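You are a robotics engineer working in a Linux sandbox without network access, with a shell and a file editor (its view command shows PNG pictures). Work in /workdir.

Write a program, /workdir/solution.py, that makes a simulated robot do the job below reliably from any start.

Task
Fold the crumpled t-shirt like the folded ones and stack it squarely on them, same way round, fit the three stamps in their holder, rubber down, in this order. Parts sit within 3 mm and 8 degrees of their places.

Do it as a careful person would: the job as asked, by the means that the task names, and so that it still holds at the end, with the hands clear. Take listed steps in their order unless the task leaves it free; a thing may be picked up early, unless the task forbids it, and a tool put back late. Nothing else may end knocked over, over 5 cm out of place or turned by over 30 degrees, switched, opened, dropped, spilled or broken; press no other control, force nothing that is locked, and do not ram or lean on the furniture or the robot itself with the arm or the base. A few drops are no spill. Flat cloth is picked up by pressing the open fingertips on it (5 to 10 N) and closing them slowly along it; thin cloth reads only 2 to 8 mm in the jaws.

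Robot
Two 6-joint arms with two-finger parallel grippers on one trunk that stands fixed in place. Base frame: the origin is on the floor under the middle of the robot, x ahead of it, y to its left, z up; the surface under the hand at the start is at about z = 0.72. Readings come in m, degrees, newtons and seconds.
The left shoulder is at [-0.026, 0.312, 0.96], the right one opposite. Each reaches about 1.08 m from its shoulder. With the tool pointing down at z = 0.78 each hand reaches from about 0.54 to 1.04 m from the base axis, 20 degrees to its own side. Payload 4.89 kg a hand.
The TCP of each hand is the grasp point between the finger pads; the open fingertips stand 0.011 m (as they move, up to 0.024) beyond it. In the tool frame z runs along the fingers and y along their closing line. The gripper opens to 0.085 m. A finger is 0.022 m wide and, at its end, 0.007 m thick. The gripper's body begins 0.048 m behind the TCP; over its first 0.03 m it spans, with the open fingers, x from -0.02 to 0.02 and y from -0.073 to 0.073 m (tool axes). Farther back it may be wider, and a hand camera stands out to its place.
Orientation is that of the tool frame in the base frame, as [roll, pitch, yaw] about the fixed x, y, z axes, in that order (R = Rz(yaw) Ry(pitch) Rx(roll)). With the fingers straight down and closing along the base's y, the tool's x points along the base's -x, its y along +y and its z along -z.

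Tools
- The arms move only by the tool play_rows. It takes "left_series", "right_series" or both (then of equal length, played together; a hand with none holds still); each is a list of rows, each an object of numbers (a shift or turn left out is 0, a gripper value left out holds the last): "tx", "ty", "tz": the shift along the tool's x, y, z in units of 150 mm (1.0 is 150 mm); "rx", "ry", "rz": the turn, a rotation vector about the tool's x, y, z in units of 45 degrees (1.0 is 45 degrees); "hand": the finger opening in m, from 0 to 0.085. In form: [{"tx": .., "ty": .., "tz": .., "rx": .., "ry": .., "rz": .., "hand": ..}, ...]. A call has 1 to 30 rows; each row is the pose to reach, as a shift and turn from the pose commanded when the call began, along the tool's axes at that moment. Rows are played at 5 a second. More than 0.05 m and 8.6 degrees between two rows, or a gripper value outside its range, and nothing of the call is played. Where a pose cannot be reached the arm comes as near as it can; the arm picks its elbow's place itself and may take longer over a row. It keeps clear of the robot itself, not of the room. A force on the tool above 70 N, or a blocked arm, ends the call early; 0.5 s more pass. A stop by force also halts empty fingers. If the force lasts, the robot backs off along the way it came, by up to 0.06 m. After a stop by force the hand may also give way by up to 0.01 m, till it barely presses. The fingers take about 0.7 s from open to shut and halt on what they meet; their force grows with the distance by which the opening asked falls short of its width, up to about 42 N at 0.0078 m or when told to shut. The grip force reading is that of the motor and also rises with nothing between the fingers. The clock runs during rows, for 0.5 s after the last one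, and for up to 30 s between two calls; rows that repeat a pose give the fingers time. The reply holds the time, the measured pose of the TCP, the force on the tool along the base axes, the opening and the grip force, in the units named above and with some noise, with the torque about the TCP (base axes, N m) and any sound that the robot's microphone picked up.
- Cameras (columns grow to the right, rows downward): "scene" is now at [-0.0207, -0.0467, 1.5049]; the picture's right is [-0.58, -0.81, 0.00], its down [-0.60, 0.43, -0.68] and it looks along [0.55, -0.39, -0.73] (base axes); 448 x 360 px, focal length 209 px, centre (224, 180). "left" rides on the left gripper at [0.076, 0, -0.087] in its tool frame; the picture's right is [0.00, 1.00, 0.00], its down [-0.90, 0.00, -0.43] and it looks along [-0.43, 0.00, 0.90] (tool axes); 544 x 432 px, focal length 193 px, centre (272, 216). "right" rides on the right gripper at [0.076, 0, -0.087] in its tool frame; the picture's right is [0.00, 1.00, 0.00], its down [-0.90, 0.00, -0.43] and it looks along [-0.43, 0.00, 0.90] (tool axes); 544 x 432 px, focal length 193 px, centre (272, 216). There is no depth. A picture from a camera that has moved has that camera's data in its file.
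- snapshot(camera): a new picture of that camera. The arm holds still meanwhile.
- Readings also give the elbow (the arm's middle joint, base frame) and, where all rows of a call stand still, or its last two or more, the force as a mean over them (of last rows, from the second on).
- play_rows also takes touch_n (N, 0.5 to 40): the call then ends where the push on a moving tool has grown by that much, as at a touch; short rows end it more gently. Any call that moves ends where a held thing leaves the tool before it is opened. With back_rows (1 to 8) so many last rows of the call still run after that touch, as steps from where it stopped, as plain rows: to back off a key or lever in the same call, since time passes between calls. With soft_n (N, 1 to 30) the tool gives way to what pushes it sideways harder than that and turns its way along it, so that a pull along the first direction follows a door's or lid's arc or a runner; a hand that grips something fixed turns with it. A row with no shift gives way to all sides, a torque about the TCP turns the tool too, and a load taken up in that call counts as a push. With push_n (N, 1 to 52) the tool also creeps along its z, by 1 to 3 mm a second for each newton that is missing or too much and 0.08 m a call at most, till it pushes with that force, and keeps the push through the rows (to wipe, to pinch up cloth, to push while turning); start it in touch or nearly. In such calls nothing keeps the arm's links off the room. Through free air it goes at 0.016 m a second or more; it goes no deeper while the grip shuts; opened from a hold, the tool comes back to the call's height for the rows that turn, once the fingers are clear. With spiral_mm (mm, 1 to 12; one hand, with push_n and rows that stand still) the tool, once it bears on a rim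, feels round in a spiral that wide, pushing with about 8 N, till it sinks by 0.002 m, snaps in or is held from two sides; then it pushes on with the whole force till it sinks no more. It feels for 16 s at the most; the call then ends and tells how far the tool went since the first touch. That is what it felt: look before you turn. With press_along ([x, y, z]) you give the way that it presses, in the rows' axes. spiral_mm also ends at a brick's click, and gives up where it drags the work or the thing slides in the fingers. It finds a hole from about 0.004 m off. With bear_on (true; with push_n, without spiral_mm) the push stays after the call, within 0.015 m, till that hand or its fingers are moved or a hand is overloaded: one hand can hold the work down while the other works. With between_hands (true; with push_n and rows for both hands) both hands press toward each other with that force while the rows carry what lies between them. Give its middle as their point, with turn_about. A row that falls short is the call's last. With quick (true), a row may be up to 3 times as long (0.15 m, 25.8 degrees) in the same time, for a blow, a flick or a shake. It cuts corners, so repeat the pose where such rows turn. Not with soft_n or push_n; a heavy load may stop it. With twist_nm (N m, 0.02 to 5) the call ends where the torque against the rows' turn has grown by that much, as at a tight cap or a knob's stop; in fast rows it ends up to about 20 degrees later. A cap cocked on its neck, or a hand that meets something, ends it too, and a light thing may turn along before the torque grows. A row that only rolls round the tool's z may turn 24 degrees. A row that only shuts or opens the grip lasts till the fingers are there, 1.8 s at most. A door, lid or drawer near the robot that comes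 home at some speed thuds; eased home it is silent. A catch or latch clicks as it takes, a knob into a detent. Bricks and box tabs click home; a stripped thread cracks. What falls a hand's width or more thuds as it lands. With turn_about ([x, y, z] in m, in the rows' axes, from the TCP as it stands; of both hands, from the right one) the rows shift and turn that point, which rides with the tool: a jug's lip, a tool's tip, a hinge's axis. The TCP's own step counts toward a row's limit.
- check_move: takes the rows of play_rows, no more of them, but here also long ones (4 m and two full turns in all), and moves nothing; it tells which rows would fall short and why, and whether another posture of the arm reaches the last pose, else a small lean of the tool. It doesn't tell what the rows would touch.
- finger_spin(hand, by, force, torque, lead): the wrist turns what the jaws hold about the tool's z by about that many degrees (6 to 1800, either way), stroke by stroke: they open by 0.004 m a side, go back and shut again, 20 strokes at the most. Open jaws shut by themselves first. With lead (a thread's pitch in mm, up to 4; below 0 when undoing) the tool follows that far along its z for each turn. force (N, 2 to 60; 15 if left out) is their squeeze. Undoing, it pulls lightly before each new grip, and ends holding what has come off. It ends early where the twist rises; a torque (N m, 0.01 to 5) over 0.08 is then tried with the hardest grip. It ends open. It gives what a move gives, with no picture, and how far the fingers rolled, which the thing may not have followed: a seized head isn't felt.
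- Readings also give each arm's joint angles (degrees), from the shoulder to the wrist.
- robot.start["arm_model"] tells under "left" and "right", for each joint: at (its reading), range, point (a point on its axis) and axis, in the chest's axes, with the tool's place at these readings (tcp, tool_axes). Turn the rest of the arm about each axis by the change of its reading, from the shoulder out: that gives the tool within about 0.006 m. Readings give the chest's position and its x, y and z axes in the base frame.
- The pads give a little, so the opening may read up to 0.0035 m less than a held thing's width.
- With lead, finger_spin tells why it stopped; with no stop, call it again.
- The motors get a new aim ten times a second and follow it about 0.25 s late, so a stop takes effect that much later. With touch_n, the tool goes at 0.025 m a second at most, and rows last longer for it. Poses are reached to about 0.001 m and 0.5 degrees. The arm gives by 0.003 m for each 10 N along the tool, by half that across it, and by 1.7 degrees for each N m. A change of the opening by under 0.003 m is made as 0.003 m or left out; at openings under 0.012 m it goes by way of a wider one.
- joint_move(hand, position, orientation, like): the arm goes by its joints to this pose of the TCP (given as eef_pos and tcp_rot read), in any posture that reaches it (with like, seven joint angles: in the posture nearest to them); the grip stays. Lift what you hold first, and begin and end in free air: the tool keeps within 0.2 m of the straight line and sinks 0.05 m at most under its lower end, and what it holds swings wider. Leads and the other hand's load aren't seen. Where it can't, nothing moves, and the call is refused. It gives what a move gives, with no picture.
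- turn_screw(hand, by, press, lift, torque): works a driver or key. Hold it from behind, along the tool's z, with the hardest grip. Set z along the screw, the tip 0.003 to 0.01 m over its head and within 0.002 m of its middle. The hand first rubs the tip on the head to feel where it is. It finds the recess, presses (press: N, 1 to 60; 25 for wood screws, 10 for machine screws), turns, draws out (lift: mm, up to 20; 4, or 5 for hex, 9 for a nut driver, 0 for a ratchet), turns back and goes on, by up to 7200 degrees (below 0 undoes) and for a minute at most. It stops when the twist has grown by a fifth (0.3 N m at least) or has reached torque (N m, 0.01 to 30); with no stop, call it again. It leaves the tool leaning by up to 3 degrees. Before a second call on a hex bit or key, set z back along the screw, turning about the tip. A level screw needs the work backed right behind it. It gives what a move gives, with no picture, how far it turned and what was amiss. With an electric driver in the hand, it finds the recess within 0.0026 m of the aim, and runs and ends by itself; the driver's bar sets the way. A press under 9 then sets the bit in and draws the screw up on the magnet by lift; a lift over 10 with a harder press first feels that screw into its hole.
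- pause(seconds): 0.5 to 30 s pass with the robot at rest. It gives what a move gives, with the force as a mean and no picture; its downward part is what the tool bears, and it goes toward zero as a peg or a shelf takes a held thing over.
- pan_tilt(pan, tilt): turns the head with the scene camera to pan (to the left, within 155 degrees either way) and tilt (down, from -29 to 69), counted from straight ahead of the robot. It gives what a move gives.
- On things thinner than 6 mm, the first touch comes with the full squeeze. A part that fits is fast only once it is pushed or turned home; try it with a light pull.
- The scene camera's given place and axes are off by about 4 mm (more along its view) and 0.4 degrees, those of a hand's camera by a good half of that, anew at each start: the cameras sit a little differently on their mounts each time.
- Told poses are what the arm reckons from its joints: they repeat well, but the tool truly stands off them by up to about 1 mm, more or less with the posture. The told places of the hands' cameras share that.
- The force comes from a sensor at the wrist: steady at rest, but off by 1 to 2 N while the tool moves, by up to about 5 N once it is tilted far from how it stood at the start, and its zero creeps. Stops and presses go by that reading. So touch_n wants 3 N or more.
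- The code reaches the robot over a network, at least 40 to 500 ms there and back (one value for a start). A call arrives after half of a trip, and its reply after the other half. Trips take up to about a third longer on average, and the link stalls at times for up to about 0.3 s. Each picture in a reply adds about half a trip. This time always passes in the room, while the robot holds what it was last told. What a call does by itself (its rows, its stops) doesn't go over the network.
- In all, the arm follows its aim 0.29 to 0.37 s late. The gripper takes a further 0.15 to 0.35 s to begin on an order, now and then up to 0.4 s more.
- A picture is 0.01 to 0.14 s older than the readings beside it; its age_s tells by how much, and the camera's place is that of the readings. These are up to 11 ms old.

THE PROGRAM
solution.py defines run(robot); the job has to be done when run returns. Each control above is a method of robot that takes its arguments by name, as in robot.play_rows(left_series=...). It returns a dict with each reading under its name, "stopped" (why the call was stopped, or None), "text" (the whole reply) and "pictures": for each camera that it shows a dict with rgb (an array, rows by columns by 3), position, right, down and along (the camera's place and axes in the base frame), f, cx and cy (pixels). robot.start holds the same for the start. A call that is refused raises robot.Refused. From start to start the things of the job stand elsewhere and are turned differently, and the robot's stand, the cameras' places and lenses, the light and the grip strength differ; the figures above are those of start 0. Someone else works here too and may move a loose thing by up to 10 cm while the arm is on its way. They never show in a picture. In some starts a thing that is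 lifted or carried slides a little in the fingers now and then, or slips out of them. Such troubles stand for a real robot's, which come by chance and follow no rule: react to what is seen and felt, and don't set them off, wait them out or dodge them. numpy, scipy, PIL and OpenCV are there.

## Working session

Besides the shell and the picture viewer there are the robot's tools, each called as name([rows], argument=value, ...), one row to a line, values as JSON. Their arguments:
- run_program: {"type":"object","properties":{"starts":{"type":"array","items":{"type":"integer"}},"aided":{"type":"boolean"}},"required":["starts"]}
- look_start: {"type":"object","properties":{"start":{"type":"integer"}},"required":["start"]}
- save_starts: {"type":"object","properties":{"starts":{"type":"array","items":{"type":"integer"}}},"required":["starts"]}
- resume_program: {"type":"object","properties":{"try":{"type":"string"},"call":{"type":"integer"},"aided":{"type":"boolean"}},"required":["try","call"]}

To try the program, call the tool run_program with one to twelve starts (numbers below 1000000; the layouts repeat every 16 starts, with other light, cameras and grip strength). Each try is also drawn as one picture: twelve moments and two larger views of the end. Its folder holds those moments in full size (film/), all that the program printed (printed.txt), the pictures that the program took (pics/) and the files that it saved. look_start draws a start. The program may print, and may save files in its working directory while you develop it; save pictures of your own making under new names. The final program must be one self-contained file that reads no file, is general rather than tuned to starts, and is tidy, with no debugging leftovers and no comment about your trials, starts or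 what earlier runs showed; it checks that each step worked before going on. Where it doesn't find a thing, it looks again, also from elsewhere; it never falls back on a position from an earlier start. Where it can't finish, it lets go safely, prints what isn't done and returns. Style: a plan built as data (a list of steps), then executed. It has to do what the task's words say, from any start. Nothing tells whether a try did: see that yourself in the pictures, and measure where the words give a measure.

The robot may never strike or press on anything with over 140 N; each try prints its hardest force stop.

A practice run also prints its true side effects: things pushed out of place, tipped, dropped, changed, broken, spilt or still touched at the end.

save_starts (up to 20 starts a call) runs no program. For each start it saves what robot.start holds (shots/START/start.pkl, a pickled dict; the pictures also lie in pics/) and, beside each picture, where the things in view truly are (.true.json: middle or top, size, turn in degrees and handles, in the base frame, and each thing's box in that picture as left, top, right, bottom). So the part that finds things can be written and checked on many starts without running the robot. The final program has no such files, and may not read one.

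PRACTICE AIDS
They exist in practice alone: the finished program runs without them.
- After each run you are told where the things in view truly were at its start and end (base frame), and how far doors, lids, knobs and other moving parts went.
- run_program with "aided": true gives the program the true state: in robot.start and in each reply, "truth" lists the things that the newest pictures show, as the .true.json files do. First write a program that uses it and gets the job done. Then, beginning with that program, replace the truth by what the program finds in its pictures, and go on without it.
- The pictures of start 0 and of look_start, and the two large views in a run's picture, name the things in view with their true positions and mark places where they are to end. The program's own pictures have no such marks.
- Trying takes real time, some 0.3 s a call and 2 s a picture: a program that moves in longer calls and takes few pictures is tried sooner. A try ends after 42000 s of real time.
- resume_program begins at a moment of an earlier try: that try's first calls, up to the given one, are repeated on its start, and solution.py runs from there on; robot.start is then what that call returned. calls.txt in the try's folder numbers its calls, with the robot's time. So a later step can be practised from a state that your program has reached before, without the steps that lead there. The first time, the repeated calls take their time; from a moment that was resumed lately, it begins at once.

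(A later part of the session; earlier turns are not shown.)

```bash
cd /workdir && cat src/c_shirt.py src/d_room.py
```

```text
# ---------------------------------------------------------------- the shirt
# The shirt's own frame: the origin is the top of the collar, and x points from the hem to the collar.

SHIRT_LENGTH, SHIRT_AREA = 0.425, 0.138
PACKET_LENGTH, PACKET_WIDTH = 0.215, 0.184
PRINT_X = -0.144
NECKLINE = [(-0.012, 0.0), (-0.009, 0.025), (0.0, 0.048), (-0.012, 0.056)]
OPEN_SIDE = NECKLINE + [(-0.046, 0.133), (-0.105, 0.238), (-0.196, 0.197), (-0.18, 0.155), (-SHIRT_LENGTH, 0.148)]
FOLDED_SIDE = NECKLINE + [(-0.028, PACKET_WIDTH / 2), (-SHIRT_LENGTH, 0.085)]
SLANTED_SIDE = FOLDED_SIDE[:-1] + OPEN_SIDE[-1:]
PACKET_SIDE = FOLDED_SIDE[:-1] + [(-PACKET_LENGTH, 0.088)]


def pattern(left, right, keep=lambda x, y: x < 1):
    """Points and normals of the outline with these two sides, or of the part of it that is kept."""
    points, normals = resampled(np.vstack([left, np.multiply(right[:0:-1], (1, -1))]), 0.008)
    return points[keep(*points.T)], normals[keep(*points.T)]


def sleeveless(x, y):
    return (x < -0.22) | (abs(y) < 0.115)


FLAT = pattern(OPEN_SIDE, OPEN_SIDE)
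HEM = pattern(OPEN_SIDE, OPEN_SIDE, lambda x, y: x < -0.32)
SHOULDERS = pattern(OPEN_SIDE, OPEN_SIDE, lambda x, y: (x > -0.07) & (abs(y) < 0.16))
CUFF = pattern(OPEN_SIDE, OPEN_SIDE, lambda x, y: (y > 0.165) & (0.91 * y - 0.41 * x > 0.228))
BODY = pattern(OPEN_SIDE, OPEN_SIDE, sleeveless)
HALF_OPEN = pattern(FOLDED_SIDE, OPEN_SIDE, sleeveless)
STRIP = pattern(FOLDED_SIDE, FOLDED_SIDE)
STAGES = {1: (BODY, pattern(SLANTED_SIDE, OPEN_SIDE, sleeveless), HALF_OPEN),
          -1: (HALF_OPEN, pattern(FOLDED_SIDE, SLANTED_SIDE), STRIP)}
PACKET = pattern(PACKET_SIDE, PACKET_SIDE)

Print = namedtuple("Print", "middle collarwards")


def rigid_fit(own, found, weights):
    a, b = (np.average(points, axis=0, weights=weights) for points in (own, found))
    moments = ((own - a) * weights[:, None]).T @ (found - b)
    angle = np.degrees(np.arctan2(moments[0, 1] - moments[1, 0], np.trace(moments)))
    return vec(*(b - turned(a, angle)), angle)


def nearness(a, b):
    return np.exp(-norm(a[:, None] - b[None]) ** 2 / (2 * 0.08 ** 2))


class Fit:
    """A pattern laid on the cloth's outline, and bent a little to follow it."""

    def __init__(self, cloth, shape, place):
        tree = cKDTree(np.hstack([cloth.outline, 0.02 * cloth.normals]))
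        self.place, self.own = np.array(place, float), shape[0]
        self.pull = np.zeros_like(self.own)
        kernel = nearness(self.own, self.own)
        for reach, bend in [(0.035, False)] * 3 + [(0.022, False)] * 4 + [(0.025, True)] * 4 + [(0.017, True)] * 3:
            normals = turned(shape[1], self.place[2])
            distance, index = tree.query(np.hstack([self.at(self.own), 0.02 * normals]))
            weights = np.maximum(1 - (distance / reach) ** 2, 0) + 1e-6
            if bend:
                misses = cloth.outline[index] - placed(self.own, self.place)
                self.pull = np.linalg.solve(kernel + np.diag(0.7 / weights), misses)
            else:
                self.place = rigid_fit(self.own, cloth.outline[index], weights)
        self.share = np.mean(np.clip(2 - distance / 0.007, 0, 1))

    def at(self, own):
        own = np.asarray(own, float)
        return placed(own, self.place) + (nearness(own.reshape(-1, 2), self.own) @ self.pull).reshape(own.shape)


class Cloth:
    """The largest piece of blue cloth in a view, with its print."""

    def __init__(self, view, ignore=False):
        self.view, self.grid = view, view.grid
        grid = self.grid
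        pieces = blobs(grid, grid.opened(view.blue() & ~np.asarray(ignore), 0.003), 0.008)
        if not pieces:
            raise Setback("the shirt is not in view")
        self.print, printed = self.find_print(pieces[0])
        self.mask = ndimage.binary_fill_holes(blobs(grid, pieces[0] | printed)[0])
        self.points, self.area = grid.points[self.mask], grid.area(self.mask)
        self.middle = self.points.mean(0)
        self.outline, self.normals = grid.outline(self.mask)
        self.whole = grid.area(grid.grown(self.mask, 0.005) & ~view.seen) < 0.0002

    def find_print(self, blue):
        """The print (heart, flower and leaf in a row), if its heart shows, and the cells that it covers."""
        grid, view = self.grid, self.view
        marks = ndimage.binary_fill_holes(grid.closed(blue, 0.06)) & ~blue & view.seen
        hearts = blobs(grid, marks & view.red(), 0.0003)
        if not hearts:
            return None, np.zeros_like(blue)
        heart = grid.points[hearts[0]].mean(0)
        marks &= norm(grid.points - heart) < 0.125
        marks &= grid.grown(grid.opened(marks, 0.004), 0.006)
        beside = marks & ~grid.grown(hearts[0], 0.005) & (view.green() | (norm(grid.points - heart) < 0.08))
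        if grid.area(beside) < 0.0002:
            return None, marks
        across = unit(grid.points[beside].mean(0) - heart)
        return Print(heart + 0.049 * across, turned(across, 90)), marks

    def find(self, shape, angles=range(-180, 180, 5)):
        """The best fit of a pattern anywhere on the outline."""
        own, own_angles = shape[0], bearing(shape[1])
        centre, cell = own.mean(0), 0.008
        low, guesses = self.middle - 0.5, []
        for angle in angles:
            i, j = np.nonzero(abs(wrap(bearing(self.normals)[:, None] - own_angles - angle)) < 15)
            spots = self.outline[i] - turned(own[j] - centre, angle)
            hits = np.zeros((126, 126, len(own)), bool)
            hits[(*np.clip((spots - low) / cell, 0, 125).astype(int).T, j)] = True
            votes = ndimage.maximum_filter(hits, (2, 2, 1)).sum(-1)
            peak = np.unravel_index(votes.argmax(), votes.shape)
            guesses.append((votes.max(), vec(*(low + cell * np.array(peak) - turned(centre, angle)), angle)))
        guesses.sort(key=lambda guess: -guess[0])
        return max((Fit(self, shape, place) for _, place in guesses[:12]), key=lambda fit: fit.share)

    def packet(self):
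        """The fit of the folded shirt's outline, print up, or None."""
        if self.print:
            origin = self.print.middle - PRINT_X * self.print.collarwards
            return Fit(self, PACKET, (*origin, bearing(self.print.collarwards)))

    def tips(self):
        """The points of the outline that stand out from the cloth's bulk, the farthest out first."""
        depth = self.grid.depth(self.mask)
        out = -self.grid.read(self.grid.depth(depth > 0.6 * depth.max()), self.outline)
        peaks = np.flatnonzero(out == ndimage.maximum_filter1d(out, 15, mode="wrap"))
        return self.outline[peaks[np.argsort(-out[peaks])]]

    def ends(self):
        """The two ends of a drawn-out shirt; where the print shows, those on the collar's side, the heart's first."""
        spans = norm(self.outline[:, None] - self.outline)
        ends = self.outline[list(np.unravel_index(spans.argmax(), spans.shape))]
        aside = turned(unit(ends[0] - ends[1]), 90)
        if self.print and abs(aside @ self.print.collarwards) > 0.5:
            aside *= np.sign(aside @ self.print.collarwards)
            ends = self.outline[[np.argmax(self.outline @ (turned(aside, way) + 0.6 * aside)) for way in (90, -90)]]
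        return ends

    def slack_edge(self):
        """The narrow tip of a shirt pulled into a triangle, and the direction of the straight edge that leaves it."""
        tip, far = sorted(self.ends(), key=lambda end: np.sum(norm(self.points - end) < 0.12))
        i = norm(self.outline - tip).argmin()
        edges = [self.outline[(i + way * np.arange(12, 56)) % len(self.outline)] for way in (1, -1)]
        edge = min(edges, key=lambda points: unit(points[-1] - points[0]) @ unit(far - tip))
        along = unit(edge[-1] - edge[0])
        straight = np.ptp(edge @ turned(along, 90)) < 0.016
        return (tip, along) if straight and 0.15 < along @ unit(far - tip) < 0.88 else None

    def edge(self, near, inwards, within=0.03):
        """Where the cloth begins on the line through near."""
        line = near + np.arange(-within, within, 0.001)[:, None] * inwards
        on = self.grid.read(self.mask, line) > 0.5
        return line[np.argmax(on)] if on.any() and not on[0] else near

    def nearest(self, point):
        return self.outline[norm(self.outline - point).argmin()]

    def inwards(self, point):
        return unit(self.points[norm(self.points - point) < 0.045].mean(0) - point)


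# ---------------------------------------------------------------- the room

ROOM_GRID = Grid((0.1, -1.3), (1.3, 1.3), 0.008)
TALL_Z = 1.0
PILE_Z = 0.762


def hull(mask):
    filled = np.zeros(mask.shape, np.uint8)
    if mask.any():
        cv2.fillConvexPoly(filled, cv2.convexHull(np.int32(np.argwhere(mask)[:, ::-1])), 1)
    return filled > 0


class Room:
    """Where the tables are clear, where tall things stand and where shirts and the holder may lie."""

    def __init__(self, views):
        self.grid = grid = ROOM_GRID
        plain, seen = [view.plain() for view in views], sum(view.seen for view in views)

        def agreed(colour):
            return sum(colour(view) for view in views) >= np.maximum(1, 0.55 * seen)

        self.table = grid.opened(grid.grown(sum(plain) >= np.clip(seen, 1, 2), 0.021), 0.04)
        self.shirts = self.on_table(grid.closed(agreed(View.blue), 0.02), 0.01)
        self.holders = self.on_table(grid.closed(agreed(View.orange), 0.01), 0.004)
        shirts, holders = joined(self.shirts, grid), joined(self.holders, grid)
        bare = [mask & self.table | view.blue() & grid.grown(shirts, 0.05) for view, mask in zip(views, plain)]
        tall = self.tall(views, bare) & ~grid.grown(shirts | holders, 0.075)
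        self.tall_distance = -grid.depth(joined(blobs(grid, tall, 0.007), grid))
        self.litter = agreed(View.wooden) & ~grid.grown(shirts, 0.01)
        self.clear_depth, self.chance = None, np.random.default_rng(0)

    def on_table(self, mask, least_area):
        pieces = [ndimage.binary_fill_holes(piece) for piece in blobs(self.grid, mask, least_area)]
        return [piece for piece in pieces if self.table[self.grid.ring(piece, 0.03, 0.12)].mean() > 0.15]

    def tall(self, views, bare):
        """Places behind clear table over which no camera sees through to bare table."""
        grid, solid = self.grid, np.zeros_like(self.table)
        for z in np.arange(0.86, TALL_Z, 0.02):
            through = np.zeros_like(solid)
            for view, mask in zip(views, bare):
                eye = vec(*view.picture["position"])
                behind = eye[:2] + (grid.points - eye[:2]) * (eye[2] - TABLE_Z) / (eye[2] - z)
                through |= grid.read(grid.grown(mask, 0.015), behind) > 0.5
            solid |= ~through
        nearer = [grid.points - unit(grid.points) * step for step in np.arange(0.05, 0.4, 0.05)]
        return grid.opened(solid & ~self.table & (grid.read(self.table, nearer).max(0) > 0.5), 0.012)

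    def settle(self, pile, heap):
        """Counts the table under the crumpled shirt as clear, but not that round the pile and small things."""
        grid = self.grid
        under_heap = grid.grown(heap, 0.07) & hull(self.table & grid.grown(heap, 0.2))
        self.clear_depth = grid.depth((self.table | under_heap) & ~grid.grown(pile | self.litter, 0.015))

    def middle(self, piece):
        return self.grid.points[piece].mean(0)

    def clearance(self, points):
        return self.grid.read(self.clear_depth, points, -1.0)

    def places(self, shape, count):
        """Places at which a flat shape lies on clear table, and its margin at each."""
        spots = self.grid.points[::2, ::2][self.clear_depth[::2, ::2] > 0.08]
        spots = spots[np.max([norm(spots - foot) for foot in ARM_FOOT.values()], 0) < 1.0]
        if not len(spots):
            raise Setback("no clear table is within reach")
        angles, middle = np.arange(-180, 180, 10.0), (np.min(shape, 0) + np.max(shape, 0)) / 2
        origins = spots[:, None] - turned(middle, angles)
        places = np.dstack([origins, np.broadcast_to(angles, origins.shape[:2])]).reshape(-1, 3)
        rings = np.vstack([resampled(middle + (shape - middle) * size, 0.045)[0] for size in (0.7, 0.35)])
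        margins = self.clearance(placed(np.vstack([resampled(shape, 0.04)[0], rings]), places[:, None])).min(-1)
        scatter = self.chance.uniform(0, 0.03, len(places))
        best = fitting(margins)
        best = best[np.argsort(-np.minimum(margins, 0.03)[best] - scatter[best])[:count]]
        return places[best], margins[best]


def fitting(margins, count=None):
    """The indices of the widest margins; negative ones count only if there are hardly any others."""
    order = np.argsort(-margins)[:count]
    return order[margins[order] > min(0.0, margins.max() - 0.01)]
```

```bash
cd /workdir && cat src/e_ways.py src/f_worker.py
```

```text
# ---------------------------------------------------------------- finding room for the arms
# A track is a row of poses of the closed fingertips, and begins where they take hold. Choices of
# tracks come as an array (choice, track, pose, 6). A way gives each track a hand and its TCP poses.
# A margin is the distance by which something keeps within its limits.

PARKED = {hand: pose((0.17, 0.79 * SIDE[hand]), 1.2, 45 * SIDE[hand]) for hand in HANDS}
DODGES = np.vstack([lean * heading(np.arange(0, 360, 90)) for lean in (16, 32)])
AMPLE = 0.06
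BETWEEN = 4

Way = namedtuple("Way", "poses margin")


def tracks_at(tracks, places):
    """Tracks given in a thing's own frame, for each of its places."""
    tracks, places = np.asarray(tracks), np.reshape(places, (-1, 1, 1, 3))
    return pose(placed(tracks[..., :2], places), tracks[..., 2], tracks[..., 3] + places[..., 2],
                turned(tracks[..., 4:], places[..., 2]))


def chained(*parts):
    """Tracks put together from their parts; a part with one choice goes with all choices of the others."""
    parts = [np.array(part, ndmin=4) for part in parts]
    count = max(len(part) for part in parts)
    return np.concatenate([np.broadcast_to(part, (count, *part.shape[1:])) for part in parts], 2)


def soft_least(*margins):
    margins = np.clip(np.broadcast_arrays(*margins, AMPLE), -1, 1)
    return -0.012 * np.log(np.exp(-margins / 0.012).sum(0))


def filled(hand, poses, pivots=None):
    """The poses with others in between, on arcs round the pivots or else round the arm's foot."""
    facing = 0.0 if pivots is None else 90 * SIDE[hand]
    pivots = np.broadcast_to(ARM_FOOT[hand] if pivots is None else pivots, poses[:, :2].shape)
    out = poses[:, :2] - pivots
    columns = [*pivots.T, norm(out), wrap(bearing(out) - facing) + facing, *poses[:, 2:].T]
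    steps = np.arange((len(poses) - 1) * BETWEEN + 1) / BETWEEN
    x, y, radius, angle, *rest = (np.interp(steps, np.arange(len(poses)), column) for column in columns)
    return np.column_stack([np.stack([x, y], -1) + radius[:, None] * heading(angle), *rest])


def arm_margin(room, hand, p):
    """The arm's margin to its limits, to the trunk and to tall things."""
    stretch, links = posture(hand, p).stretch, arm_links(hand, p)
    margins = [STRETCH_LIMIT + 0.01 - stretch, stretch - STRETCH_LEAST, 0.002 * (ROLL_LIMIT - abs(roll(hand, p))),
               clear_of_itself(links)]
    if room:
        spots = np.stack([links[..., :7, 0, :], links[..., :7, :, :].mean(-2), links[..., :7, 1, :]], -3)
        beside = np.maximum(room.grid.read(room.tall_distance, spots[..., :2], 1.0), 0)
        gaps = np.hypot(beside, np.maximum(spots[..., 2] - TALL_Z, 0)) - LINK_RADII[:7]
        margins.append(gaps.min((-1, -2)) - 0.012)
    return np.min(margins, 0)


def both_margin(room, poses):
    poses = {**PARKED, **poses}
    apart = arms_apart(poses["left"], poses["right"])
    return np.minimum(apart, np.minimum(*(arm_margin(room, hand, poses[hand]) for hand in HANDS)))


def margin_along(room, poses):
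    """The least margin on the straight steps through these rows of poses."""
    return both_margin(room, {hand: np.linspace(p[:-1], p[1:], 5) for hand, p in poses.items()}).min()


def hand_poses(room, hand, tracks, role, flip, dodge):
    """One hand's TCP poses for one track of each choice, and their margins; a dodge is added to its lean."""
    tips = tracks[:, role]
    poses = tips.copy()
    poses[:, 1:, 4:] += 0 if dodge is None else dodge
    for _ in range(2):
        poses[..., :3] = tips[..., :3] - fingertip(0) * pointing(poses)
        if dodge is not None:
            poses[:, 1:] = within_reach(hand, poses[:, 1:])
    poses[..., 3] += flip
    if tracks.shape[1] == 2:
        across = wrap(bearing(SIDE[hand] * (tips - tracks[:, 1 - role])) - 90)
        poses[..., 3] = np.unwrap(poses[..., 3] - across, period=360) + across
        poses[..., 3] -= 360 * np.round(roll(hand, poses).mean(-1, keepdims=True) / 360)
    else:
        poses[..., 3] -= 360 * np.round(roll(hand, poses) / 360)
    awkward = 0.0004 * norm(poses[..., 4:] - tips[..., 4:]).max(-1) + 0.00003 * abs(roll(hand, poses)).max(-1)
    awkward += 0.0001 * abs(np.diff(poses[..., 3])).sum(-1)
    before = poses[:, :1] - pose(0.025 * unit(poses[:, :1, 4:]), 0.0)
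    return poses, np.minimum(arm_margin(room, hand, np.hstack([before, poses])).min(-1), AMPLE - awkward)


def dodging_poses(room, hand, tracks, role, flip):
    """The same, with the hand leaning out of the way after the pinch where room is tight."""
    poses, margins = hand_poses(room, hand, tracks, role, flip, vec(0, 0))
    tight = np.flatnonzero((-0.08 < margins) & (margins < 0.02))
    tight = tight[arm_margin(room, hand, poses[tight, 0]) > margins[tight] + 0.008]
    for dodge in DODGES if len(tight) else ():
        leaning, gains = hand_poses(room, hand, tracks[tight], role, flip, dodge)
        better = gains > margins[tight] + 0.005
        poses[tight[better]], margins[tight[better]] = leaning[better], np.minimum(gains[better], 0.025)
    return poses, margins


def ways_for(room, tracks, may_lean=True):
    """All choices of tracks, for each way of sharing them out to the hands and of turning these."""
    for order in itertools.permutations(HANDS, tracks.shape[1]):
        variants = [[dodging_poses(room, hand, tracks, role, flip) if may_lean else
                     hand_poses(room, hand, tracks, role, flip, None) for flip in (0, 180)]
                    for role, hand in enumerate(order)]
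        for chosen in itertools.product(*variants):
            poses, margins = dict(zip(order, (p for p, _ in chosen))), [margin for _, margin in chosen]
            hopeful, apart = np.min(margins, 0) > -0.04, np.full(len(tracks), -0.2)
            both = {**PARKED, **{hand: p[hopeful] for hand, p in poses.items()}}
            apart[hopeful] = arms_apart(both["left"], both["right"]).min(-1)
            yield Way(poses, soft_least(*margins, apart))


def margins_of(room, tracks):
    """The best margin that each choice of tracks has."""
    return np.max([way.margin for way in ways_for(room, tracks)], 0)


def best_way(room, tracks, merits=AMPLE, may_lean=True):
    """The best way through one of the choices, filled in; merits are other margins of the choices."""
    ways = list(ways_for(room, np.asarray(tracks), may_lean))
    scores = soft_least([way.margin for way in ways], merits)
    best = (-np.inf, None)
    for index in np.argsort(-scores, axis=None)[:25]:
        variant, choice = np.unravel_index(index, scores.shape)
        poses = {hand: p[choice] for hand, p in ways[variant].poses.items()}
        pivots = sum(poses.values())[:, :2] / 2 if len(poses) == 2 else None
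        poses = {hand: filled(hand, p, pivots) for hand, p in poses.items()}
        if may_lean:
            poses = {hand: np.vstack([p[:1], within_reach(hand, p[1:])]) for hand, p in poses.items()}
        margin = margin_along(room, poses)
        best = max(best, (min(margin, scores[variant, choice]), Way(poses, margin)), key=lambda pair: pair[0])
    return best[1]


def above(hand, p, height, slant):
    """The pose p taken up to this height, on a slant towards the arm's foot."""
    rise = max(0, height - p[2])
    return within_reach(hand, p + pose(slant * rise * unit(ARM_FOOT[hand] - p[:2]), rise))


def route(room, here, goals, leeway):
    """Rows of poses for both hands through free air: the plainest route that has room."""
    wanted, best = min(leeway, both_margin(room, here), both_margin(room, goals)) - 0.004, (-np.inf, None)
    for plainest in range(3):
        for height, slant in ((0.93, 0), (1.07, 0), (0.93, 3), (1.25, 0)) if room else ((1.2, 0),):
            up, over = ({hand: above(hand, p, height, slant) for hand, p in ends.items()} for ends in (here, goals))
            detours = ([[]],
                       [[{**up, hand: over[hand]}] for hand in HANDS],
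                       [[{**up, hand: PARKED[hand]}, {**over, hand: PARKED[hand]}] for hand in HANDS] + [[PARKED]])
            for detour in detours[plainest]:
                stations = [here, up, *detour, over, goals]
                poses = {hand: filled(hand, np.array([station[hand] for station in stations])) for hand in HANDS}
                poses = {hand: np.vstack([within_reach(hand, p[:-1]), p[-1:]]) for hand, p in poses.items()}
                margin = margin_along(room, poses)
                if margin > wanted:
                    return poses
                best = max(best, (margin, poses), key=lambda pair: pair[0])
    return best[1]


def legs_of(poses, speed, first=0, last=-1, gaps={}):
    """The legs through filled poses, from one of the original poses to a later one."""
    stations = range(0, len(next(iter(poses.values()))), BETWEEN)
    return [Leg({hand: p[i + 1] for hand, p in poses.items()}, speed, gaps) for i in range(stations[first], stations[last])]


# ---------------------------------------------------------------- looking and handling

CAMERA_BACK = 0.076
EMPTY_GAP = 0.0006
PINCH_PUSH = 6
VANTAGES = [(0.40, 0.80, 1.28), (0.62, 0.72, 1.22), (0.62, 0.25, 1.25), (0.42, 0.22, 1.28),
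            (0.30, 0.90, 1.25), (0.50, 0.50, 1.32), (0.75, 0.45, 1.15)]


class Worker(Arms):
    """The two arms, and what is known of the room and the things in it."""

    def __init__(self, robot):
        super().__init__(robot)
        self.vantages, self.overviews = itertools.cycle(VANTAGES), []
        self.room = self.pile = self.holder = self.flat_places = None
        self.shirt_near = self.shirt_angle = self.cloth = None
        self.way, self.leeway = None, 0.015

    def move(self, *legs):
        """Plays the legs; if they end early, the arms are given more room from then on."""
        reply = self.play(*legs)
        if cut_short(reply):
            self.leeway += 0.01
            raise Setback(f"a move ended early ({reply['stopped'] or 'out of reach'})")

    def travel(self, goals, gaps={}):
        """Takes hands through free air to these poses; a hand that has none is parked."""
        poses = route(self.room, {hand: self.pose(hand) for hand in HANDS}, {**PARKED, **goals}, self.leeway)
        self.move(*legs_of(poses, BRISK, 0, 1), *legs_of(poses, FAST, 1, -2, gaps), *legs_of(poses, BRISK, -2, -1, gaps))

    def view(self, hand, middle, z, half, cell):
        return View(self.snapshot(hand), Grid(middle - half, middle + half, cell), z, self.gap(hand))

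    def look(self, middle, height, z=TABLE_Z, half=0.42, cell=0.002, turn=0):
        """A view of the place from the hand that gets over it best."""
        choices = []
        for hand, lean in itertools.product(HANDS, range(0, 60, 5)):
            outwards = unit(middle - ARM_FOOT[hand])
            p = pose(middle, z, bearing(outwards) / 2 + turn, outwards * lean)
            p[:3] -= height * pointing(p)
            choices.append((min(both_margin(self.room, {hand: p}), 0.03) - 0.0003 * lean, hand, p))
        _, hand, p = max(choices, key=lambda choice: choice[0])
        self.travel({hand: p}, {hand: OPEN})
        return self.view(hand, middle, z, half, cell)

    def look_closely(self, middle, z, half, cell, yaw=90.0):
        """Two views from straight above and from opposite sides, so that the camera's errors cancel."""
        choices = []
        for hand, turn in itertools.product(HANDS, range(-75, 91, 15)):
            yaws = yaw + turn + vec(0, 180)
            poses = pose(middle + CAMERA_BACK * heading(yaws), z + 0.115, yaws)
            poses[:, 3] -= 360 * np.round(roll(hand, poses) / 360)
            choices.append((min(both_margin(self.room, {hand: poses}).min(), 0.03) - 0.0003 * abs(turn), hand, poses))
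        _, hand, poses = max(choices, key=lambda choice: choice[0])
        for p in sorted(poses, key=lambda p: abs(p[3] - self.pose(hand)[3])):
            self.travel({hand: p}, {hand: OPEN})
            yield self.view(hand, middle, z, half, cell)

    def pinch(self, way, span=0.04):
        """Presses the open fingertips on the cloth's edge and closes them along it, the inner one resting."""
        todo = {hand: poses[0] for hand, poses in way.poses.items()}
        inwards = {hand: np.append(unit(p[4:]), np.zeros(4)) for hand, p in todo.items()}
        for attempt in range(3):
            down = {hand: raised(p, 0.003 + fingertip(span) - fingertip(0)) + inwards[hand] * (0.008 * attempt - span / 2)
                    for hand, p in todo.items()}
            if attempt == 0:
                self.travel({hand: raised(p, 0.05) for hand, p in down.items()}, dict.fromkeys(todo, span))
                self.move(Leg(down, 0.1))
                self.check_cloth_unmoved(next(iter(todo)))
                self.way, self.cloth = way, None
            else:
                self.move(grip_leg(todo, span), Leg({hand: raised(p, 0.02) for hand, p in down.items()}, GENTLE),
                          Leg(down, 0.1))
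            rest = {hand: self.aim(hand) for hand in todo}
            closing = [Leg({hand: p + inwards[hand] * span / 2 * share for hand, p in rest.items()}, span / 1.1,
                           dict.fromkeys(todo, span * (1 - share))) for share in (1 / 3, 2 / 3, 1)]
            self.play(*[grip_leg(todo, span)] * 3, *closing, grip_leg(todo, 0.0), push_n=PINCH_PUSH)
            todo = {hand: p for hand, p in todo.items() if self.gap(hand) < EMPTY_GAP}
            if not todo:
                return
        raise Setback("the fingers caught no cloth")

    def check_cloth_unmoved(self, hand):
        view = self.view(hand, self.pose(hand)[:2], self.cloth.view.z, 0.09, 0.003)
        depth = self.cloth.grid.read(self.cloth.grid.depth(self.cloth.mask), view.grid.points)
        gone = view.seen & (depth > 0.012) & (view.red_blue > -0.1) & ~(view.red() | view.green())
        come = view.blue() & (depth < -0.03)
        self.unmoved = (view.grid.area(gone), view.grid.area(come))
        if view.grid.area(gone | come) > 0.001:
            raise Setback("the shirt no longer lies as it was seen")

    def carry(self, *legs):
        """Moves what the hands hold, and makes sure that they still do."""
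        self.move(*legs)
        if any(self.gap(hand) < EMPTY_GAP for hand in self.way.poses):
            raise Setback("it slipped out of the fingers")

    def release(self, by=0.026):
        """Opens the fingers and draws them back along themselves, then up."""
        back, self.way = {hand: self.pose(hand) for hand in self.way.poses}, None
        for p in back.values():
            p[:3] -= 0.04 * pointing(p)
        self.move(Leg({}, gaps={hand: min(self.gap(hand) + by, OPEN) for hand in back}), Leg(back, 0.12),
                  Leg({hand: raised(p, 0.05) for hand, p in back.items()}, BRISK))

    def let_go(self):
        """Sets down whatever is still held: at the end of its way if that is near, else back where it lay."""
        self.cloth = None
        if not self.way:
            return
        poses = self.way.poses
        off = sum(norm(p[:, :3] - self.pose(hand)[:3]) for hand, p in poses.items()) / len(poses)
        if off[-1] > 0.04 and any(self.gap(hand) > EMPTY_GAP for hand in poses):
            self.shirt_near = np.mean([p[0, :2] for p in poses.values()], 0)
            with contextlib.suppress(Setback):
                self.play(*[Leg({hand: raised(p[i], 0.006) for hand, p in poses.items()}, GENTLE)
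                            for i in range(off.argmin(), -1, -1)])
        with contextlib.suppress(Setback):
            self.release(0.02)
```

```bash
cd /workdir && cat src/g_find.py src/h_spread.py
```

```text
# ---------------------------------------------------------------- steps: looking round

def survey(work):
    """Maps the tables from several places, and tells the pile from the crumpled shirt."""
    for x, y, z in itertools.islice(work.vantages, 4):
        work.travel({hand: pose((x, y * SIDE[hand]), z) for hand in HANDS}, dict.fromkeys(HANDS, OPEN))
        work.overviews += [View(work.snapshot(hand), ROOM_GRID, TABLE_Z, OPEN) for hand in HANDS]
        if len(work.overviews) == 2:
            work.call("pan_tilt", pan=0, tilt=55)
            work.overviews.append(View(work.snapshot("scene"), ROOM_GRID, TABLE_Z))
    work.room = room = Room(work.overviews)
    if len(room.shirts) < 2:
        raise Setback("the pile and the crumpled shirt are not both in view")
    for pile in room.shirts[:4]:
        with contextlib.suppress(Setback):
            work.pile = find_pile(work, room.middle(pile))
            heap = next(piece for piece in room.shirts if piece is not pile)
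            work.shirt_near = room.middle(heap)
            room.settle(pile, heap)
            work.flat_places = places_to_fold(room, work.pile)
            return
    raise Setback("none of the shirts in view is folded")


def find_pile(work, near):
    """The place of the pile's top shirt."""
    for height in (0.33, 0.42):
        cloth = Cloth(work.look(near, height, PILE_Z - 0.004, 0.26, 0.0015))
        fit, near = cloth.packet(), cloth.middle
        if cloth.whole:
            break
    if not fit or fit.share < 0.85 or not 0.031 < cloth.area < 0.045:
        raise Setback("the pile is not in view")
    return fit.place


def by_pile(work, points, margin):
    return (abs(unplaced(points, work.pile) + (PACKET_LENGTH / 2, 0)) < margin + vec(PACKET_LENGTH, PACKET_WIDTH) / 2).all(-1)


def find_shirt(work):
    """The shirt as it lies on the table now, or None if it shows nowhere beside the pile."""
    if work.cloth:
        return work.cloth
    elsewhere = [vec(0.55, y) for y in (0.0, 0.5, -0.5, 0.95, -0.95)]
    for near in [work.shirt_near] + sorted(elsewhere, key=lambda spot: norm(spot - work.shirt_near)):
        with contextlib.suppress(Setback):
            for height, turn in ((0.53, 0), (0.53, 0), (0.6, 70)):
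                view = work.look(near, height, TABLE_Z + 0.008, turn=turn)
                points = view.grid.points
                work.cloth = Cloth(view, by_pile(work, points, 0.035) | (work.room.clearance(points) < -0.12))
                work.shirt_near = near = work.cloth.middle
                if work.cloth.whole and norm(near - points.mean((0, 1))) < 0.15:
                    break
        if work.cloth:
            return work.cloth


def find_holder(work):
    """Measures the holder's place and tells which way round it stands."""
    room = work.room
    round_pile = placed((-PACKET_LENGTH / 2, 0) + 0.25 * heading(np.arange(0, 360, 90)), work.pile)
    for near in [room.middle(piece) for piece in room.holders[:3]] + list(round_pile):
        with contextlib.suppress(Setback):
            rough = holder_in(work.look(near, 0.28, RIM_Z, 0.25), near)
            views = work.look_closely(rough[:2], RIM_Z, 0.14, 0.0007, rough[2])
            work.holder = agreed_place([pockets_matched(view, holder_in(view, rough[:2])) for view in views], 360)
            return
    raise Setback("the holder is not in view")


def agreed_place(places, symmetry):
    first, second = places
    turn = wrap(second[2] - first[2], symmetry)
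    if norm(second[:2] - first[:2]) > 0.014 or abs(turn) > 10:
        raise Setback("two views disagree")
    return vec(*(first[:2] + second[:2]) / 2, first[2] + turn / 2)


def find_stamp(work, stamp):
    """The stamp's place, and the close views of it."""
    offsets = [vec(-0.05, 0)] + [radius * heading(angle) for radius in (0.17, 0.33) for angle in range(210, -150, -60)]
    for spot in placed(offsets, (*work.holder[:2], work.pile[2])):
        with contextlib.suppress(Setback):
            overview = work.look(spot, 0.25, TABLE_Z + STAMP_HEIGHT, 0.33, 0.0012)
            for mark in sorted(marks_in(overview, stamp), key=lambda mark: norm(mark - work.holder[:2]))[:2]:
                with contextlib.suppress(Setback):
                    views = list(work.look_closely(mark, TABLE_Z + STAMP_HEIGHT, 0.085, 0.0005))
                    return agreed_place([stamp_in(view, stamp, mark) for view in views], stamp.symmetry), views
    raise Setback(f"the {stamp.name} stamp is not in view")


# ---------------------------------------------------------------- steps: spreading the shirt out

PINCH_DEPTH = 0.03
ENOUGH, BARELY = -0.003, -0.008
MIRRORS = np.array([(1, 1), (1, -1)])

Hold = namedtuple("Hold", "corner inwards length")
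HEM_HOLD = Hold(vec(-SHIRT_LENGTH, 0.125), vec(1, 0), 0.41)
SLACK_HOLD = Hold(vec(-SHIRT_LENGTH, 0.1), vec(1, 0), 0.41)
SHOULDER_HOLD = Hold(vec(-0.041, 0.122), vec(-0.92, -0.39), 0.37)


def pinch_pose(edge, inwards, depth=PINCH_DEPTH, z=TABLE_Z):
    """Where the fingertips meet when they take an edge; they lean a little towards the cloth."""
    return pose(edge + depth * inwards, z + 0.002, bearing(inwards) - 90, 3 * inwards)


def lay_track(end, yaw, along, length, lean=30, rest=0.014, drag=0.04, z=TABLE_Z):
    """Lays hanging cloth of this length down by drawing it along; its leading face comes to lie below."""
    behind = vec(length + drag, length + drag - 0.02, (length + drag + 0.05) / 2, 0.07, 0)
    heights = vec(length + 0.04, length - 0.01, length / 2 + 0.02, 0.05, rest)
    return pose(end - behind[:, None] * along, z + heights, yaw, np.outer(vec(0, 0, 0.35, 0.7, 1), -lean * along))


def lay_down(work, poses, first):
    """Follows a way that ends with a lay track, and lets go."""
    work.carry(*legs_of(poses, BRISK, first, -5))
    work.shirt_near = np.mean([p[::BETWEEN][[-4, -1], :2] for p in poses.values()], (0, 1))
    work.move(*legs_of(poses, 0.3, -5, -2), *legs_of(poses, GENTLE, -2))
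    work.release()


def draw_out(work, cloth, starts, span=0.04):
    """Lifts the shirt by the first of these pinches that is in reach, and draws it out, the print's heart to the left."""
    length = 0.49
    places, clear = work.room.places(np.array([(0.04, 0.03), (-length, 0.11), (-length, -0.11), (0.04, -0.03)]), 1200)
    next_hold = [[pinch_pose(vec(0, 0), vec(-1, 0))], [pinch_pose(vec(-length, 0), vec(1, 0))]]
    fitness = soft_least(clear + 0.02, margins_of(work.room, tracks_at(next_hold, places)) - 0.01)
    lay = lay_track(vec(0, 0), 90, vec(1, 0), length, lean=20, drag=0.0)
    lay[0, 2] += 0.05
    for start in starts:
        by_leaf = cloth.print and (start[:2] - cloth.print.middle) @ turned(cloth.print.collarwards, -90) > 0.1
        merits = soft_least(fitness, (-0.07 if by_leaf else 0.07) * heading(places[:, 2])[:, 1])
        good = np.argsort(-merits)[:150]
        first = [[start, pose(start[:2], lay[0, 2], start[3])]]
        way = best_way(work.room, chained(first, tracks_at([lay], places[good])), merits[good])
        if way.margin > ENOUGH:
            work.pinch(way, span)
            lay_down(work, way.poses, 0)
            return True
    return False


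def by_tip(work, cloth):
    """Draws the shirt out by a cuff, or else by whatever stands out."""
    cuff, tips = cloth.find(CUFF), cloth.tips()[:6]
    if cuff.share > 0.92:
        tips = np.vstack([cloth.nearest(cuff.at((-0.108, 0.236))), tips])
    return draw_out(work, cloth, [pinch_pose(tip, unit(cloth.inwards(tip) + unit(cloth.middle - tip)), 0.035)
                                  for tip in tips if work.room.clearance(tip) > -0.03])


def onward_margins(work, places, face_up):
    """The margins for taking a shirt, laid down broadside at these places, by its hem to where it is folded."""
    hem = tracks_at([[pinch_pose(vec(-0.33, y), vec(1, 0))] for y in (0.125, -0.125)], places)
    flat_place = work.flat_places[0][0]
    lay = tracks_at(flat_tracks(HEM_HOLD, face_up), flat_place)
    turn = abs(wrap(places[:, 2] + 180 * face_up - flat_place[2]))
    return soft_least(margins_of(work.room, chained(hem, lay[:, :, -1:])) + 0.01, 0.0006 * (90 - turn))


def by_ends(work, cloth):
    """Pulls a drawn-out shirt taut between its ends, and lays it down broadside."""
    ends, length = cloth.ends(), 0.31
    if norm(ends[0] - ends[1]) < 0.38 or cloth.area > 0.7 * SHIRT_AREA:
        return False
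    line = unit(ends[1] - ends[0]) * vec(1, -1)[:, None]
    starts = np.array([pinch_pose(end, unit(cloth.inwards(end) + towards)) for end, towards in zip(ends, line)])
    lifts = pose(starts[:, :2] + 0.015 * line, TABLE_Z + length + 0.08, bearing(line) - 90)
    half = norm(lifts[0, :2] - lifts[1, :2]) / 2
    side = np.array([(0.03, half + 0.05), (-0.17, 0.19), (-0.34, 0.14)])
    places, clear = work.room.places(np.vstack([side, side[::-1] * (1, -1)]), 1500)
    lays = [lay_track(vec(0, y), -90 - 90 * np.sign(y), vec(1, 0), length, 0, 0.012, 0.01) for y in (half, -half)]
    first, choices, merits = np.stack([starts, lifts], 1), [], []
    for face_up in (True, False):
        fitness = soft_least(clear + 0.02, onward_margins(work, places, face_up))
        good = np.argsort(-fitness)[:120]
        choices.append(chained(first if face_up else first[::-1], tracks_at(lays, places[good])))
        merits.append(fitness[good])
    way = best_way(work.room, np.vstack(choices), np.concatenate(merits))
    if way.margin < ENOUGH:
        return False
    work.pinch(way)
    work.carry(*legs_of(way.poses, BRISK, 0, 1))
    gained = pull_taut(work) - 0.015
    outwards = {hand: unit(way.poses[hand][:, :2] - way.poses[other(hand)][:, :2]) for hand in HANDS}
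    lay_down(work, {hand: p + pose(outwards[hand] * gained / 2, 0) for hand, p in way.poses.items()}, 1)
    return True


def pull_taut(work):
    """Draws the hands apart till the cloth between them pulls, and tells how far that was."""
    here = {hand: work.pose(hand) for hand in HANDS}
    apart = {hand: p + pose(0.09 * unit(p[:2] - here[other(hand)][:2]), 0) for hand, p in here.items()}
    work.play(Leg(apart, 0.05), touch_n=3)
    return sum(norm(work.pose(hand)[:2] - p[:2]) for hand, p in here.items())


def flat_tracks(hold, face_up):
    """Tracks, in the shirt's own frame, that lay it on its face from a hold at two corners."""
    along = vec(-np.sign(hold.inwards[0]), 0)
    return [lay_track((corner + PINCH_DEPTH * inwards) * (1, -1 if face_up else 1),
                      bearing(inwards) - 90 + 180 * face_up, along, hold.length)
            for corner, inwards in zip(hold.corner * MIRRORS, hold.inwards * MIRRORS)]


def lay_flat(work, cloth, hold, corners, angle):
    """Lifts the shirt by two corners of one end, and lays it down where it can be folded."""
    face_up = bool(cloth.print) and cloth.print.collarwards @ heading(angle) > 0
    onwards, firsts = np.sign(hold.inwards[0]) * heading(angle), []
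    for corner, inwards in zip(corners, turned(hold.inwards * MIRRORS, angle)):
        start = pinch_pose(cloth.edge(corner, inwards, 0.015), inwards)
        firsts.append([start, pose(start[:2] + 0.08 * onwards, TABLE_Z + hold.length + 0.06, start[3])])
    places, fitness = work.flat_places
    way = best_way(work.room, chained(firsts, tracks_at(flat_tracks(hold, face_up), places)), fitness)
    if way.margin < BARELY:
        return False
    work.pinch(way)
    lay_down(work, way.poses, 0)
    return True


def by_edge(work, cloth, shape, hold):
    fit = cloth.find(shape)
    found = fit.share > 0.93 and cloth.area > 0.45 * SHIRT_AREA
    return found and lay_flat(work, cloth, hold, fit.at(hold.corner * MIRRORS), fit.place[2])


def by_hem(work, cloth):
    return by_edge(work, cloth, HEM, HEM_HOLD)


def by_shoulders(work, cloth):
    return by_edge(work, cloth, SHOULDERS, SHOULDER_HOLD)


def by_corner(work, cloth):
    """Takes a shirt that lies in a triangle by the slack edge at its narrow tip, which is the hem."""
    edge = cloth.slack_edge()
    if not edge or cloth.area < 0.5 * SHIRT_AREA:
        return False
    tip, along = edge
    angle = bearing(along) + 90 * np.sign((cloth.middle - tip) @ turned(along, 90))
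    corners = tip + 0.13 * along + turned(vec(0, SLACK_HOLD.corner[1]) * MIRRORS, angle)
    return lay_flat(work, cloth, SLACK_HOLD, corners, angle)


def off_pile(work):
    """Draws a shirt that lies on the pile back onto the table."""
    work.cloth = stack_seen(work)
    collar = pinch_pose(placed(vec(-0.012, 0), work.pile), -heading(work.pile[2]), 0.045, PILE_Z)
    if not draw_out(work, work.cloth, [collar], 0.06):
        raise Setback("the shirt is out of reach")


def lies_ready(work, cloth):
    """Whether the shirt lies flat on its face, and where the hands can fold it."""
    if cloth.print or cloth.area < 0.8 * SHIRT_AREA:
        return False
    fit = cloth.find(BODY)
    work.shirt_angle = fit.place[2]
    return fit.share > 0.95 and folding_margins(work.room, fit.place, unplaced(cloth.outline, fit.place)) > BARELY


def spread_shirt(work):
    """Picks the best hold that the shirt offers, again and again, till it lies flat on its face."""
    holds = all_holds = (by_hem, by_hem, by_hem, by_shoulders, by_corner, by_corner, by_ends, by_tip)
    for _ in range(12):
        cloth = find_shirt(work)
        if not cloth:
            off_pile(work)
        elif lies_ready(work, cloth):
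            return
        else:
            hold = next((hold for hold in dict.fromkeys(holds) if hold(work, cloth)), None)
            if not hold:
                raise Setback("the shirt offers no hold within reach")
            holds = all_holds if hold is by_tip else holds[:holds.index(hold)] + holds[holds.index(hold) + 1:]
    raise Setback("the shirt will not lie flat")
```

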